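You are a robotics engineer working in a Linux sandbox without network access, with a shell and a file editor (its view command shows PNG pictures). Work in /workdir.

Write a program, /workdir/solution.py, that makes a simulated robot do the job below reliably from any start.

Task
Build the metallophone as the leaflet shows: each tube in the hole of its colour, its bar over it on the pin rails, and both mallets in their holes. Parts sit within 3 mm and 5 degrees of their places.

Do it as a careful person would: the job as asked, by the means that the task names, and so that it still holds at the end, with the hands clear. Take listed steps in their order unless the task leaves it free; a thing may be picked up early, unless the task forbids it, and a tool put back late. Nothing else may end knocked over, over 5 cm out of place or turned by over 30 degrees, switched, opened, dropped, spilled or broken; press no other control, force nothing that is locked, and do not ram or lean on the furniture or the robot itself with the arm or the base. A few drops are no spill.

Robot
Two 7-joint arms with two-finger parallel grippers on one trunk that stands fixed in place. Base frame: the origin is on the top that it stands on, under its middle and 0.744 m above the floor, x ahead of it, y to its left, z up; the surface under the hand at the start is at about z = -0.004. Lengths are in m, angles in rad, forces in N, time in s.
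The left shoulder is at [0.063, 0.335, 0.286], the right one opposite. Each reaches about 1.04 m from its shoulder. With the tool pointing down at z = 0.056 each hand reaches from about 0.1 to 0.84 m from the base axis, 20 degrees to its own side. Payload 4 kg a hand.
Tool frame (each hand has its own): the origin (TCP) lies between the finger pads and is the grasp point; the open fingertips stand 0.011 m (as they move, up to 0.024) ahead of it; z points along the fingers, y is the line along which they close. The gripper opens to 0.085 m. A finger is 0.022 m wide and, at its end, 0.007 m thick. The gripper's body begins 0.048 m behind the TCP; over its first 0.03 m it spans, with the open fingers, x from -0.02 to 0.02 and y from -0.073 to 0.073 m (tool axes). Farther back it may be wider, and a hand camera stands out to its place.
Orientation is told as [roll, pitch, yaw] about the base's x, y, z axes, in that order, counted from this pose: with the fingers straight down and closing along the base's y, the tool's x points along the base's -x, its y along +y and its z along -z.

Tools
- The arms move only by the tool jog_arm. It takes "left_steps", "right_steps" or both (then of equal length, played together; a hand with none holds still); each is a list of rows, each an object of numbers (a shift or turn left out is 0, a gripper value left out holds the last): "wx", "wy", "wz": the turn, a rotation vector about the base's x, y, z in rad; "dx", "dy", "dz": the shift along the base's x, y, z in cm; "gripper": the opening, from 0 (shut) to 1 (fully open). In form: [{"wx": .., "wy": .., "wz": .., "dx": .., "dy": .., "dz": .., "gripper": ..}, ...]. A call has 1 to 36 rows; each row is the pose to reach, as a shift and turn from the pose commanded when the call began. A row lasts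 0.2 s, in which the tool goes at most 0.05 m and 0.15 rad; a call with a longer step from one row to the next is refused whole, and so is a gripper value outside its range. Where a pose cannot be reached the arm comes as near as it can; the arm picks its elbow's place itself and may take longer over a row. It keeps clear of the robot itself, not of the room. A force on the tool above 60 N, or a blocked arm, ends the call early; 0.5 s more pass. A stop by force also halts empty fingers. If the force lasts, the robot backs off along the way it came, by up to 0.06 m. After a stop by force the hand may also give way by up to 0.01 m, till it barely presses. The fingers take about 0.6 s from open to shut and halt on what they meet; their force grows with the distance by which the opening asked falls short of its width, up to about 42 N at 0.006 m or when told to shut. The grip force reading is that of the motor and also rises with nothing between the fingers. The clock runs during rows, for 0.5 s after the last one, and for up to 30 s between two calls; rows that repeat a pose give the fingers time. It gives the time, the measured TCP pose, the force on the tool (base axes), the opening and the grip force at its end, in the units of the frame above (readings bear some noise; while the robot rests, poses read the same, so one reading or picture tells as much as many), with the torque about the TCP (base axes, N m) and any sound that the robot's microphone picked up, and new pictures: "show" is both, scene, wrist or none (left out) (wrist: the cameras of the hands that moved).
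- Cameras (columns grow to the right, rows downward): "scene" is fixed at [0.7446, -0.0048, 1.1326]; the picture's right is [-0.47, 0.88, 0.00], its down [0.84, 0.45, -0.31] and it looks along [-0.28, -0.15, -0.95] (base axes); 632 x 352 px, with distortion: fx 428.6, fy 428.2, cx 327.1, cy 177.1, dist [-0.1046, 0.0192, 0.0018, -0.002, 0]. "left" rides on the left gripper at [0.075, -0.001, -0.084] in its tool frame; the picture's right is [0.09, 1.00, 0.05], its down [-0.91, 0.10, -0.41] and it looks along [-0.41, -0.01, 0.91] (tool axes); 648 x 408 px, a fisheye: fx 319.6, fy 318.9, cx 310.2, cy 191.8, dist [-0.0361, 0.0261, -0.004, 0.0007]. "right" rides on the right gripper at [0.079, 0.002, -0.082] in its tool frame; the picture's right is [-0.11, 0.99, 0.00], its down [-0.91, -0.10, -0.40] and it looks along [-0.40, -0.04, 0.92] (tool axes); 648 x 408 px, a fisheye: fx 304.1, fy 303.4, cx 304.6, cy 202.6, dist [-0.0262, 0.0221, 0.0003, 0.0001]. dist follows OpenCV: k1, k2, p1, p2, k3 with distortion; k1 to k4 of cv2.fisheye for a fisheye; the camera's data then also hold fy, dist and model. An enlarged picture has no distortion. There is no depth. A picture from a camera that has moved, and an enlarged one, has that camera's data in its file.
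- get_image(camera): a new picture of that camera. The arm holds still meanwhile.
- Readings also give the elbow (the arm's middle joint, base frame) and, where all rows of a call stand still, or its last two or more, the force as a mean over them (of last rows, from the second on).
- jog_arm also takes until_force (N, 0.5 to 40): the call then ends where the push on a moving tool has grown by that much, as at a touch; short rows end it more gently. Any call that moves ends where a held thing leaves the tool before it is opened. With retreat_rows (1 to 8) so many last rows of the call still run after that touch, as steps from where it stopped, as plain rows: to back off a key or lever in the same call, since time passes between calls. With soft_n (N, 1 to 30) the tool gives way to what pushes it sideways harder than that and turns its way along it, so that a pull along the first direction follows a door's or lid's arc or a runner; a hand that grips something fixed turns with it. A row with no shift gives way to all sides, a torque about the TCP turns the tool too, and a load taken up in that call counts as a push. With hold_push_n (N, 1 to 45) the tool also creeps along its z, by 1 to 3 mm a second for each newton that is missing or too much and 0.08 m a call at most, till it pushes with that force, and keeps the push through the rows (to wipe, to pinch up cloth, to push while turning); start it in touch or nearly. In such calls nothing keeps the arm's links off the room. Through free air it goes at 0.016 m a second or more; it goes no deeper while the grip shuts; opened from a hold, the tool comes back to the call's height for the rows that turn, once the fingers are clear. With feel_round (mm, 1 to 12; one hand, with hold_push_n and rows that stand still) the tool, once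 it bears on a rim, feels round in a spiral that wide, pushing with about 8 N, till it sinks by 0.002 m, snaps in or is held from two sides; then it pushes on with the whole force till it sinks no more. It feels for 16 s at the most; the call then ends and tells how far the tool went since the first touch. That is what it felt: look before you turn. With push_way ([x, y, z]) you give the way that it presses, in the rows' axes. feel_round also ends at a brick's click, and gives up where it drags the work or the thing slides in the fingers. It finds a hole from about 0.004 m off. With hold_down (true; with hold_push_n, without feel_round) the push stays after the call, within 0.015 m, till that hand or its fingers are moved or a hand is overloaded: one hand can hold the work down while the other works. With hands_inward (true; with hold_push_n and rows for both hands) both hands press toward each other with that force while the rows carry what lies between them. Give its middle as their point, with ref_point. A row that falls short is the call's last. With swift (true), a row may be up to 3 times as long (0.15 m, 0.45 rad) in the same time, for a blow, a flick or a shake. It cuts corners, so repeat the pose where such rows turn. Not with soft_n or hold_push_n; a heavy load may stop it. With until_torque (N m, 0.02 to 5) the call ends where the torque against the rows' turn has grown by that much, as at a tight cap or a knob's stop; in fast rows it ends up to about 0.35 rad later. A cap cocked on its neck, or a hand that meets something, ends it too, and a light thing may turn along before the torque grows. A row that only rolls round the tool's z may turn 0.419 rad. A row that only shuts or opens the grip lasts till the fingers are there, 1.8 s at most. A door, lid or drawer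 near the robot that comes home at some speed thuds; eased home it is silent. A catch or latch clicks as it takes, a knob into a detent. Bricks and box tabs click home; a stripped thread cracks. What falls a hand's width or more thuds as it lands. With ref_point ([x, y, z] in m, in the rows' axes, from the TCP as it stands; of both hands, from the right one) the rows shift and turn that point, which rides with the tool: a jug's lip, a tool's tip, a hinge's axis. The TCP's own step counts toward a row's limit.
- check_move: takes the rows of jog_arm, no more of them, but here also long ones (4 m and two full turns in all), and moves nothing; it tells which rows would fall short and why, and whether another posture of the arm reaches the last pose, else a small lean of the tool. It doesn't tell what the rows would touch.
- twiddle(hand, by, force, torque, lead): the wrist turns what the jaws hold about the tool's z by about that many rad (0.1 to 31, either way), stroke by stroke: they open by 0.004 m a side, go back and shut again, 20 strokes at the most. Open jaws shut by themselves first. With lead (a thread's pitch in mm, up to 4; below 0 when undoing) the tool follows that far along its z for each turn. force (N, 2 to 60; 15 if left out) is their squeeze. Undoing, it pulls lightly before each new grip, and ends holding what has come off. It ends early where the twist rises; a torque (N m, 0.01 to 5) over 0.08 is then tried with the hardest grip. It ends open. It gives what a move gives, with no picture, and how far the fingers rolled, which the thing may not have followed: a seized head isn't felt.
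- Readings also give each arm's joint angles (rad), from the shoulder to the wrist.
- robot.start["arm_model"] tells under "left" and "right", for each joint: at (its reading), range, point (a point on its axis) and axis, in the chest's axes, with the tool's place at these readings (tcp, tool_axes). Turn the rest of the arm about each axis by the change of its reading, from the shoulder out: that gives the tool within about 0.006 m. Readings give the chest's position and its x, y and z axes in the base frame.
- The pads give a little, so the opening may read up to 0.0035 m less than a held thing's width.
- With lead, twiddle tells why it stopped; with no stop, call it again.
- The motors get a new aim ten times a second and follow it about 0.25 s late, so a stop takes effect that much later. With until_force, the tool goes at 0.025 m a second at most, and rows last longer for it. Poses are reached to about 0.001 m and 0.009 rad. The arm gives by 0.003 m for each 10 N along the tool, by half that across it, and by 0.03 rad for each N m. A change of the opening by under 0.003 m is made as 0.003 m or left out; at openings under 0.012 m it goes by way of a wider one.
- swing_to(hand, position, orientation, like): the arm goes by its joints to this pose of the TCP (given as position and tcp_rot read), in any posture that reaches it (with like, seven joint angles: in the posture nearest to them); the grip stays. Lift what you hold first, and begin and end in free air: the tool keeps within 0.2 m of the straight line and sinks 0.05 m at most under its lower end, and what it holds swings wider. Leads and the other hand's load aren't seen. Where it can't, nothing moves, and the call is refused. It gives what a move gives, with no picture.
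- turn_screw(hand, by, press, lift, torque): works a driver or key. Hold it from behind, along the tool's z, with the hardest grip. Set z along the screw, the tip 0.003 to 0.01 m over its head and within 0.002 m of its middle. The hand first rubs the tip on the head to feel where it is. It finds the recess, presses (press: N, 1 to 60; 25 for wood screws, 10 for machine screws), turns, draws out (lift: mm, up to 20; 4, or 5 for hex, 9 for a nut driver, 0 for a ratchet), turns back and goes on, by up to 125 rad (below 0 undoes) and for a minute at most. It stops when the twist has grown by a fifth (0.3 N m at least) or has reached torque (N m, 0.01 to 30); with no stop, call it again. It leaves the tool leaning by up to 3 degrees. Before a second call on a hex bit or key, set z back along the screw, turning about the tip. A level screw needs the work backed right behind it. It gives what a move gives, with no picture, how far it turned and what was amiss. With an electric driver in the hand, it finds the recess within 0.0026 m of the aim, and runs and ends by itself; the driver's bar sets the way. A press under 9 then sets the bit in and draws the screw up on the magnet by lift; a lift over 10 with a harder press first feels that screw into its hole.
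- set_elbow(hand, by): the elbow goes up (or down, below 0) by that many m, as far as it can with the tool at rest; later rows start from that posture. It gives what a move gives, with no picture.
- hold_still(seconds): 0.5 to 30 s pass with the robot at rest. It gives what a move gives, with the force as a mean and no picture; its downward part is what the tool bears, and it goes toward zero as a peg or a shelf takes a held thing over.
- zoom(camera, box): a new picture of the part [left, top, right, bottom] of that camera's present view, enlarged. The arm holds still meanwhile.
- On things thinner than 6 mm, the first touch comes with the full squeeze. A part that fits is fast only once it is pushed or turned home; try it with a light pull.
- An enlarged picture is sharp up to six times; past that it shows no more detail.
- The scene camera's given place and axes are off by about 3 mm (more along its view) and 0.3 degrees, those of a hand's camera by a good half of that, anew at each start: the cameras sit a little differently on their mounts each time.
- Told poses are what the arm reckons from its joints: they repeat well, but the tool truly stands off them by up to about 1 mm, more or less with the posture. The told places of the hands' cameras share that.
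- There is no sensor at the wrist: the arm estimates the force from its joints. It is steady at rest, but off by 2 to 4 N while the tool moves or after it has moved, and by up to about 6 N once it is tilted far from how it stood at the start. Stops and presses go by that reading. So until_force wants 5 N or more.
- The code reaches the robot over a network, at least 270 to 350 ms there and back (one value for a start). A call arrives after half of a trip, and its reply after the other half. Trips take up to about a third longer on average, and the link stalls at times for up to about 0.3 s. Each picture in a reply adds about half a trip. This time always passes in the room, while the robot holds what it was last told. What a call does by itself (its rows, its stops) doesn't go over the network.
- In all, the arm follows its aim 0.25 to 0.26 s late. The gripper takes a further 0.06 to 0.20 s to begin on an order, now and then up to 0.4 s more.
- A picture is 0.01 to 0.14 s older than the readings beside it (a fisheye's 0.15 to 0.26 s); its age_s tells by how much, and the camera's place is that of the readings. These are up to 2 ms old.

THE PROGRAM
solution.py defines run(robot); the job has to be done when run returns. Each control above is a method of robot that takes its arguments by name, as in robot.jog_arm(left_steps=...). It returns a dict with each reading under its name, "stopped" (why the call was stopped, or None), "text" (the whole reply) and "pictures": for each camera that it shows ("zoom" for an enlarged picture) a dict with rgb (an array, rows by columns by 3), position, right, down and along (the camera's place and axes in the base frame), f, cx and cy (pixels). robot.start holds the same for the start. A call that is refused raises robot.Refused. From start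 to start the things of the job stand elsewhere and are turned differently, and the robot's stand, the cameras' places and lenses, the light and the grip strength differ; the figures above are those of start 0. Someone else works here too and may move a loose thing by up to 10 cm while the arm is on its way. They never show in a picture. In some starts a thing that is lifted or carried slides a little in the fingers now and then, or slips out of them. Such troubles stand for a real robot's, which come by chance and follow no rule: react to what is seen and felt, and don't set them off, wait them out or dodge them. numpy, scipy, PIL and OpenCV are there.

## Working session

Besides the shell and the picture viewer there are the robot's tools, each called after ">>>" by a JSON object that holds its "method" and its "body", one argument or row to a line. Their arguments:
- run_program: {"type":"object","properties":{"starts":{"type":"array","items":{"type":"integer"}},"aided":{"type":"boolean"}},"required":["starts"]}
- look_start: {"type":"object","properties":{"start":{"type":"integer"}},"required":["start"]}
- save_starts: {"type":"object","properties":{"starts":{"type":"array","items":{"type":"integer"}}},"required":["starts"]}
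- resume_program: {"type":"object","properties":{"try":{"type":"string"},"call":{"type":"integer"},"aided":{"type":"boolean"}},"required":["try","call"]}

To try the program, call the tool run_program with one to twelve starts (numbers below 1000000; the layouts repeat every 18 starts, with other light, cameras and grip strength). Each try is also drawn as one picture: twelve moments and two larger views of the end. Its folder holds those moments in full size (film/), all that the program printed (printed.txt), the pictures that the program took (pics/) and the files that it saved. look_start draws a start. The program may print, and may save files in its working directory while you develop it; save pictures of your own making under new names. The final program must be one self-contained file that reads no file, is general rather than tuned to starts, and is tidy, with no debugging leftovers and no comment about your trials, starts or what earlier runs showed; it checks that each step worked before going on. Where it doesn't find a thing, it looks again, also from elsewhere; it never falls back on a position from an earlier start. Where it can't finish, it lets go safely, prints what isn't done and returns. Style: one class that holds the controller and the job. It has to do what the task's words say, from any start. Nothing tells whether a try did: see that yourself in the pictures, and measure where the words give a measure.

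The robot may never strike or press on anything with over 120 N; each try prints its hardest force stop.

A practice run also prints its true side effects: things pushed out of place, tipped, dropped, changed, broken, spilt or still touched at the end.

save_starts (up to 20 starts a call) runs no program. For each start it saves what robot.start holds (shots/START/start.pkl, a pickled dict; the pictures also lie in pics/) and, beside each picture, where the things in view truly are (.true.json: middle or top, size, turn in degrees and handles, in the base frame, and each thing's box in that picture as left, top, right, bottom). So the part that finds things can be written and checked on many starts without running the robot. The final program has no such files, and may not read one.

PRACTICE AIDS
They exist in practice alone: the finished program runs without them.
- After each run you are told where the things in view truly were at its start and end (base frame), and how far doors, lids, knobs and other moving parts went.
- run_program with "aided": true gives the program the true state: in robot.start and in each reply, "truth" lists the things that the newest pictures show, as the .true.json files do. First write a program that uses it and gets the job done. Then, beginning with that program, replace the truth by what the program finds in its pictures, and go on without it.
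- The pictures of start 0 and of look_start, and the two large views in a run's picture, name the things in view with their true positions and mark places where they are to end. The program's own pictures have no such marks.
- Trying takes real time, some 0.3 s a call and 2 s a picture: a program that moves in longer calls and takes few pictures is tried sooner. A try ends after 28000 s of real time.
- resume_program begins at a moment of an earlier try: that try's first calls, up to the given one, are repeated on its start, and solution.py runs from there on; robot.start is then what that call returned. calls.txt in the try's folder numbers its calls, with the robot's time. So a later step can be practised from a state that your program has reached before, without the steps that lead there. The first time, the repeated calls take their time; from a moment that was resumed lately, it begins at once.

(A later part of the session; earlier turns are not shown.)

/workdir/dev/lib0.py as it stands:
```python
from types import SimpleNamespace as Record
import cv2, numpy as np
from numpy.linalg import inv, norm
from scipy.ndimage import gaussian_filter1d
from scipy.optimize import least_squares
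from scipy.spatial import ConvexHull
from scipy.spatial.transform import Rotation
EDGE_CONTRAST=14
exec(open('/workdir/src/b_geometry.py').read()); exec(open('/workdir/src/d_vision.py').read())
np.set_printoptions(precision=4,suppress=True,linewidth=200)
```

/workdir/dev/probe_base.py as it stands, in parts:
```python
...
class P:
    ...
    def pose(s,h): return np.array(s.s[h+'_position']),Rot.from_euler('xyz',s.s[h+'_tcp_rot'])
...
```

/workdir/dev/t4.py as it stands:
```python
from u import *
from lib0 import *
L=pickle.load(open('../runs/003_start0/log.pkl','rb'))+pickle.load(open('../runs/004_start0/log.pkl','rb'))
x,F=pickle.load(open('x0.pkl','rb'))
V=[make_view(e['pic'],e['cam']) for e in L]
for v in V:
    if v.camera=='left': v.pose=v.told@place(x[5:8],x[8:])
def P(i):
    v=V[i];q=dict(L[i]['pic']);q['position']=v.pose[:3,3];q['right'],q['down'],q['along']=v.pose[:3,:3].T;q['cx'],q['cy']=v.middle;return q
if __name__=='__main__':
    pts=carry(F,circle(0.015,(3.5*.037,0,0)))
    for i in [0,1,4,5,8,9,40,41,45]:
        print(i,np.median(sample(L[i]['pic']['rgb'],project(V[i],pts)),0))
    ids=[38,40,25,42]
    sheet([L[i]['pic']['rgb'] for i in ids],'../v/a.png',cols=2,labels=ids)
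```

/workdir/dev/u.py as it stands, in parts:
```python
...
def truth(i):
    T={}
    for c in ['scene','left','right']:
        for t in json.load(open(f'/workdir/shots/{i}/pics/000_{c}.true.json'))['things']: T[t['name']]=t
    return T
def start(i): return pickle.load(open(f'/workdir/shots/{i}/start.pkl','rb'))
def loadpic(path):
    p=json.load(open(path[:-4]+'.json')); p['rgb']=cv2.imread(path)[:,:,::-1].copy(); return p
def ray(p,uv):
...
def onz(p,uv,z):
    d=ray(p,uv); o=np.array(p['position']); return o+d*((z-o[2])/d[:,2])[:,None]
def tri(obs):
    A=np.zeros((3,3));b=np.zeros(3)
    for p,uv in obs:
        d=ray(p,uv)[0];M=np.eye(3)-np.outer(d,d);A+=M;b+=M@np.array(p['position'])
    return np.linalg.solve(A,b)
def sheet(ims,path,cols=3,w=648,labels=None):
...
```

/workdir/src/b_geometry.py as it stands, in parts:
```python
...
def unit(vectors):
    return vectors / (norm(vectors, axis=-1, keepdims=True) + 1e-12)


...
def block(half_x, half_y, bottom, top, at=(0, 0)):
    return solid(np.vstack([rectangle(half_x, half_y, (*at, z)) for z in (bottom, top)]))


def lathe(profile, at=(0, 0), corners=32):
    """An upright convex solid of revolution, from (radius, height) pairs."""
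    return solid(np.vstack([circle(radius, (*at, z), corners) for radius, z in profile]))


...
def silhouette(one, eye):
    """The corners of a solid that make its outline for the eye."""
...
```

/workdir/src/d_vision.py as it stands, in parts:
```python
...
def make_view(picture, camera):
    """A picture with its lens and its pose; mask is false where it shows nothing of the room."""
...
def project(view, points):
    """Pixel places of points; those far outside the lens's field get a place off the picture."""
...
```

View /workdir/v/a.png

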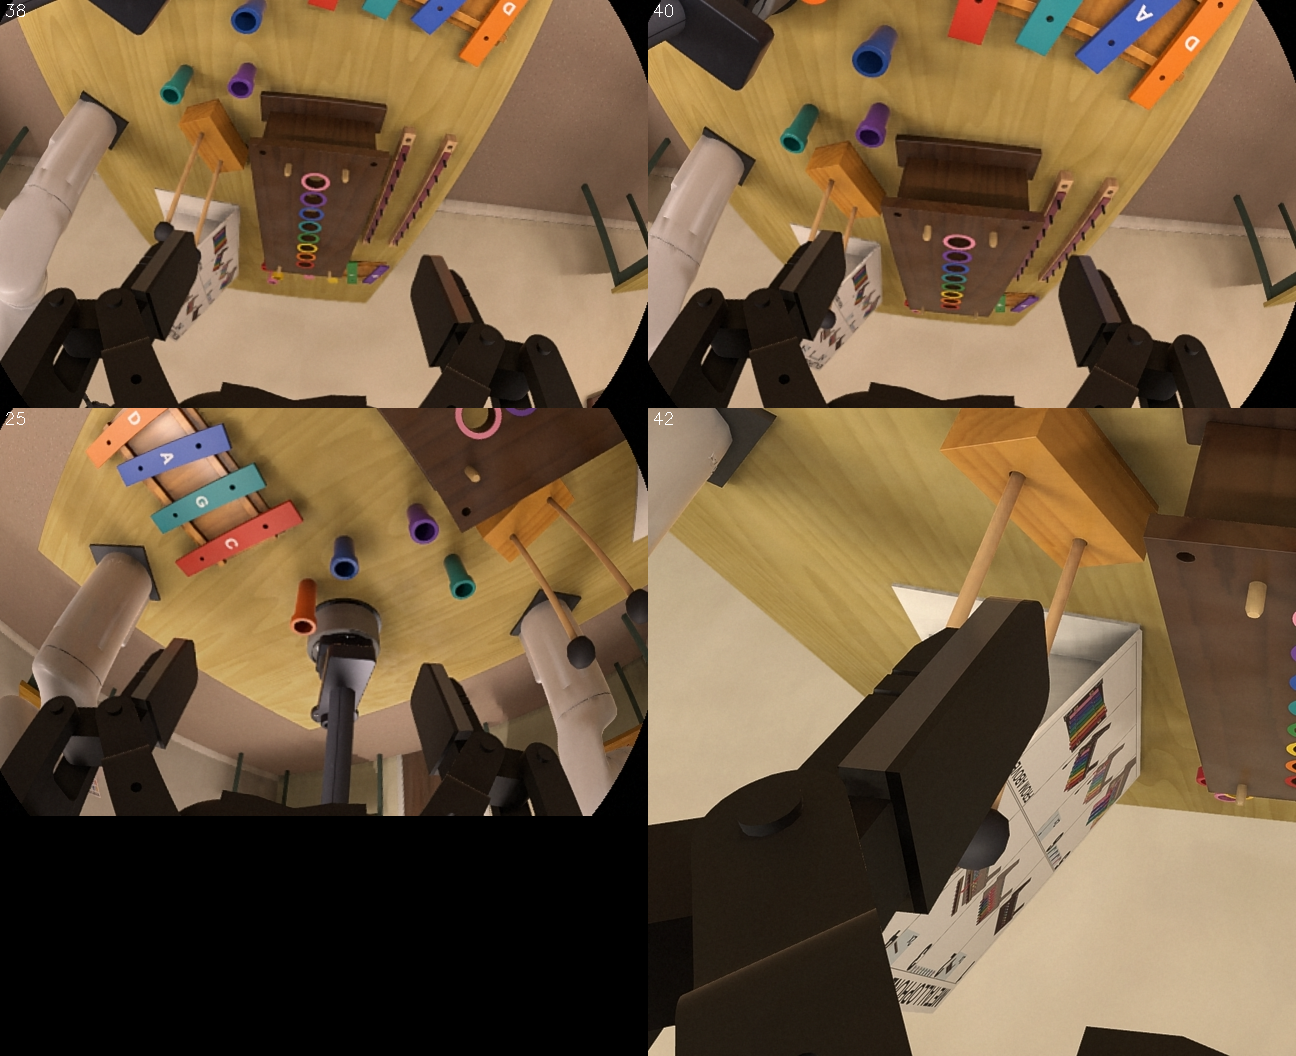

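```bash
cd /workdir/dev && cat > t5.py <<'E'
from t4 import *
z=loadpic('../runs/002_start0/pics/008_zoom.png');Z=lambda u,v:(u/1.5,(v-527)/1.5)
b1=tri([(P(25),(580,652-408)),(P(39),(823-648,1056-648)),(z,Z(464,610))]);print('ball',b1,tri([(P(25),(580,652-408)),(P(39),(823-648,1056-648))]), 89/V[39].focal[0]*((b1-V[39].pose[:3,3])@V[39].pose[:3,2]),72/1.5/z['f']*((b1-z['position'])@z['along']))
h1=tri([(P(25),(515,540-408)),(P(42),(1016-648,476-408)),(P(39),(973-648,696-648))]);h2=tri([(P(25),(551,501-408)),(P(42),(1079-648,544-408)),(P(39),(1049-648,801-648))]);print('holes',h1,h2,norm(h1-h2))
c=onz(z,[Z(200,886),Z(425,735),Z(516,838),Z(288,990)],h1[2]);print(c,norm(c[0]-c[1]),norm(c[1]-c[2]))
# leaflet corners in the scene pictures: bottom on the table, top over the line at right angles
def leaf(i,off,pts):
    p=start(i)['pictures']['scene'];uv=(np.array(pts,float)-off)/1.4;t=truth(i)['red resonator tube']['foot_top_z'][0]
    b=onz(p,uv[2:],t);a=unit(b[1]-b[0]);d=ray(p,uv[:2]);o=p['position']
    def r(x):
        n=np.array([-a[1],a[0],0]);T=b+n*x[0]+[0,0,x[1]];return (unit(T-o)-d).ravel()
    s=least_squares(r,[0.1,0.26]);print(i,'w',norm(b[1]-b[0]).round(3),s.x,abs(s.fun).max().round(4),b.mean(0),np.degrees(np.arctan2(a[1],a[0])).round())
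leaf(0,(0,0),[(148,102),(384,70),(204,232),(406,205)])
leaf(4,(0,986),[(132,1246),(308,1120),(245,1368),(375,1229)])
leaf(8,(0,493),[(143,707),(381,624),(223,836),(421,756)])
leaf(12,(0,0),[(146,260),(303,141),(248,379),(367,245)])
leaf(16,(0,986),[(136,1218),(329,1123),(229,1356),(383,1238)])
leaf(7,(885,0),[(1113,127),(1311,119),(1145,237),(1315,232)])
p=start(3)['pictures']['scene'];print('wall',onz(p,(np.array([(1012,530),(1035,980)])-(885,493))/1.4,-0.744),'table',onz(p,(np.array([(995,690),(1020,972),(1712,783),(1577,510)])-(885,493))/1.4,0))
p=start(2)['pictures']['scene'];print('wall',onz(p,(np.array([(100,980),(185,765)])-(0,493))/1.4,-0.744),'table',onz(p,(np.array([(262,512),(160,748),(737,895),(767,622)])-(0,493))/1.4,0))
ims=[]
S=[lathe([(.05,0),(.05,.05)]),block(.045,.028,.05,.11,(0,0)),block(.06,.03,.11,.17,(-.02,0)),lathe([(.018,.15),(.018,.9)],(-.01,0))]
for i in [12,13,15,6]:
    v=make_view(start(i)['pictures']['scene'],'scene');k=5;im=cv2.resize(v.rgb.clip(0,170)*1.5,None,fx=k,fy=k,interpolation=cv2.INTER_CUBIC).clip(0,255).astype(np.uint8)
    for s in S: cv2.polylines(im,[((project(v,silhouette(s,v.pose[:3,3]).clip(-1,.45))+.5)*k).astype(np.int32)],True,(0,255,0))
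    u=(project(v,np.array([0,0,.1]))*k).astype(int);ims.append(im[u[1]-200:u[1]+200,u[0]-200:u[0]+200])
sheet(ims,'../v/a.png',cols=4,w=400)
E
python3 t5.py
```

```text
ball [ 0.2074 -0.1591  0.1927] [ 0.209  -0.1587  0.1919] 0.02684046298637255 0.024229460980662212
holes [ 0.208  -0.16    0.0371] [ 0.2631 -0.1864  0.0372] 0.06107416407826607
[[ 0.2684 -0.2219  0.0371]
 [ 0.1705 -0.1747  0.0371]
 [ 0.1937 -0.1244  0.0371]
 [ 0.291  -0.1727  0.0371]] 0.10869064910490027 0.05534610927126719
0 w 0.417 [0.152  0.2539] 0.0008 [ 0.5056 -0.4863 -0.004 ] 126.0
4 w 0.432 [0.1546 0.2701] 0.0033 [ 0.379  -0.5135 -0.006 ] 122.0
8 w 0.459 [0.1752 0.2723] 0.0026 [ 0.6037 -0.4323 -0.003 ] 131.0
12 w 0.398 [0.134 0.247] 0.0025 [ 0.488  -0.4872 -0.006 ] 138.0
16 w 0.428 [0.145  0.2664] 0.0066 [ 0.4309 -0.5297 -0.001 ] 119.0
7 w 0.443 [0.1554 0.2901] 0.0031 [ 0.5978 -0.4641  0.    ] 135.0
wall [[-1.1881 -0.6597 -0.744 ]
 [ 0.5135 -0.8805 -0.744 ]] table [[ 0.0106 -0.4929  0.    ]
 [ 0.5844 -0.5474  0.    ]
 [ 0.7286  0.8173  0.    ]
 [ 0.0302  0.8943  0.    ]]
wall [[ 1.4578 -0.5835 -0.744 ]
 [ 0.6972 -0.7134 -0.744 ]] table [[ 0.041  -0.5236  0.    ]
 [ 0.7386 -0.3976  0.    ]
 [ 0.4888  0.9789  0.    ]
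 [-0.215   0.8507  0.    ]]
```

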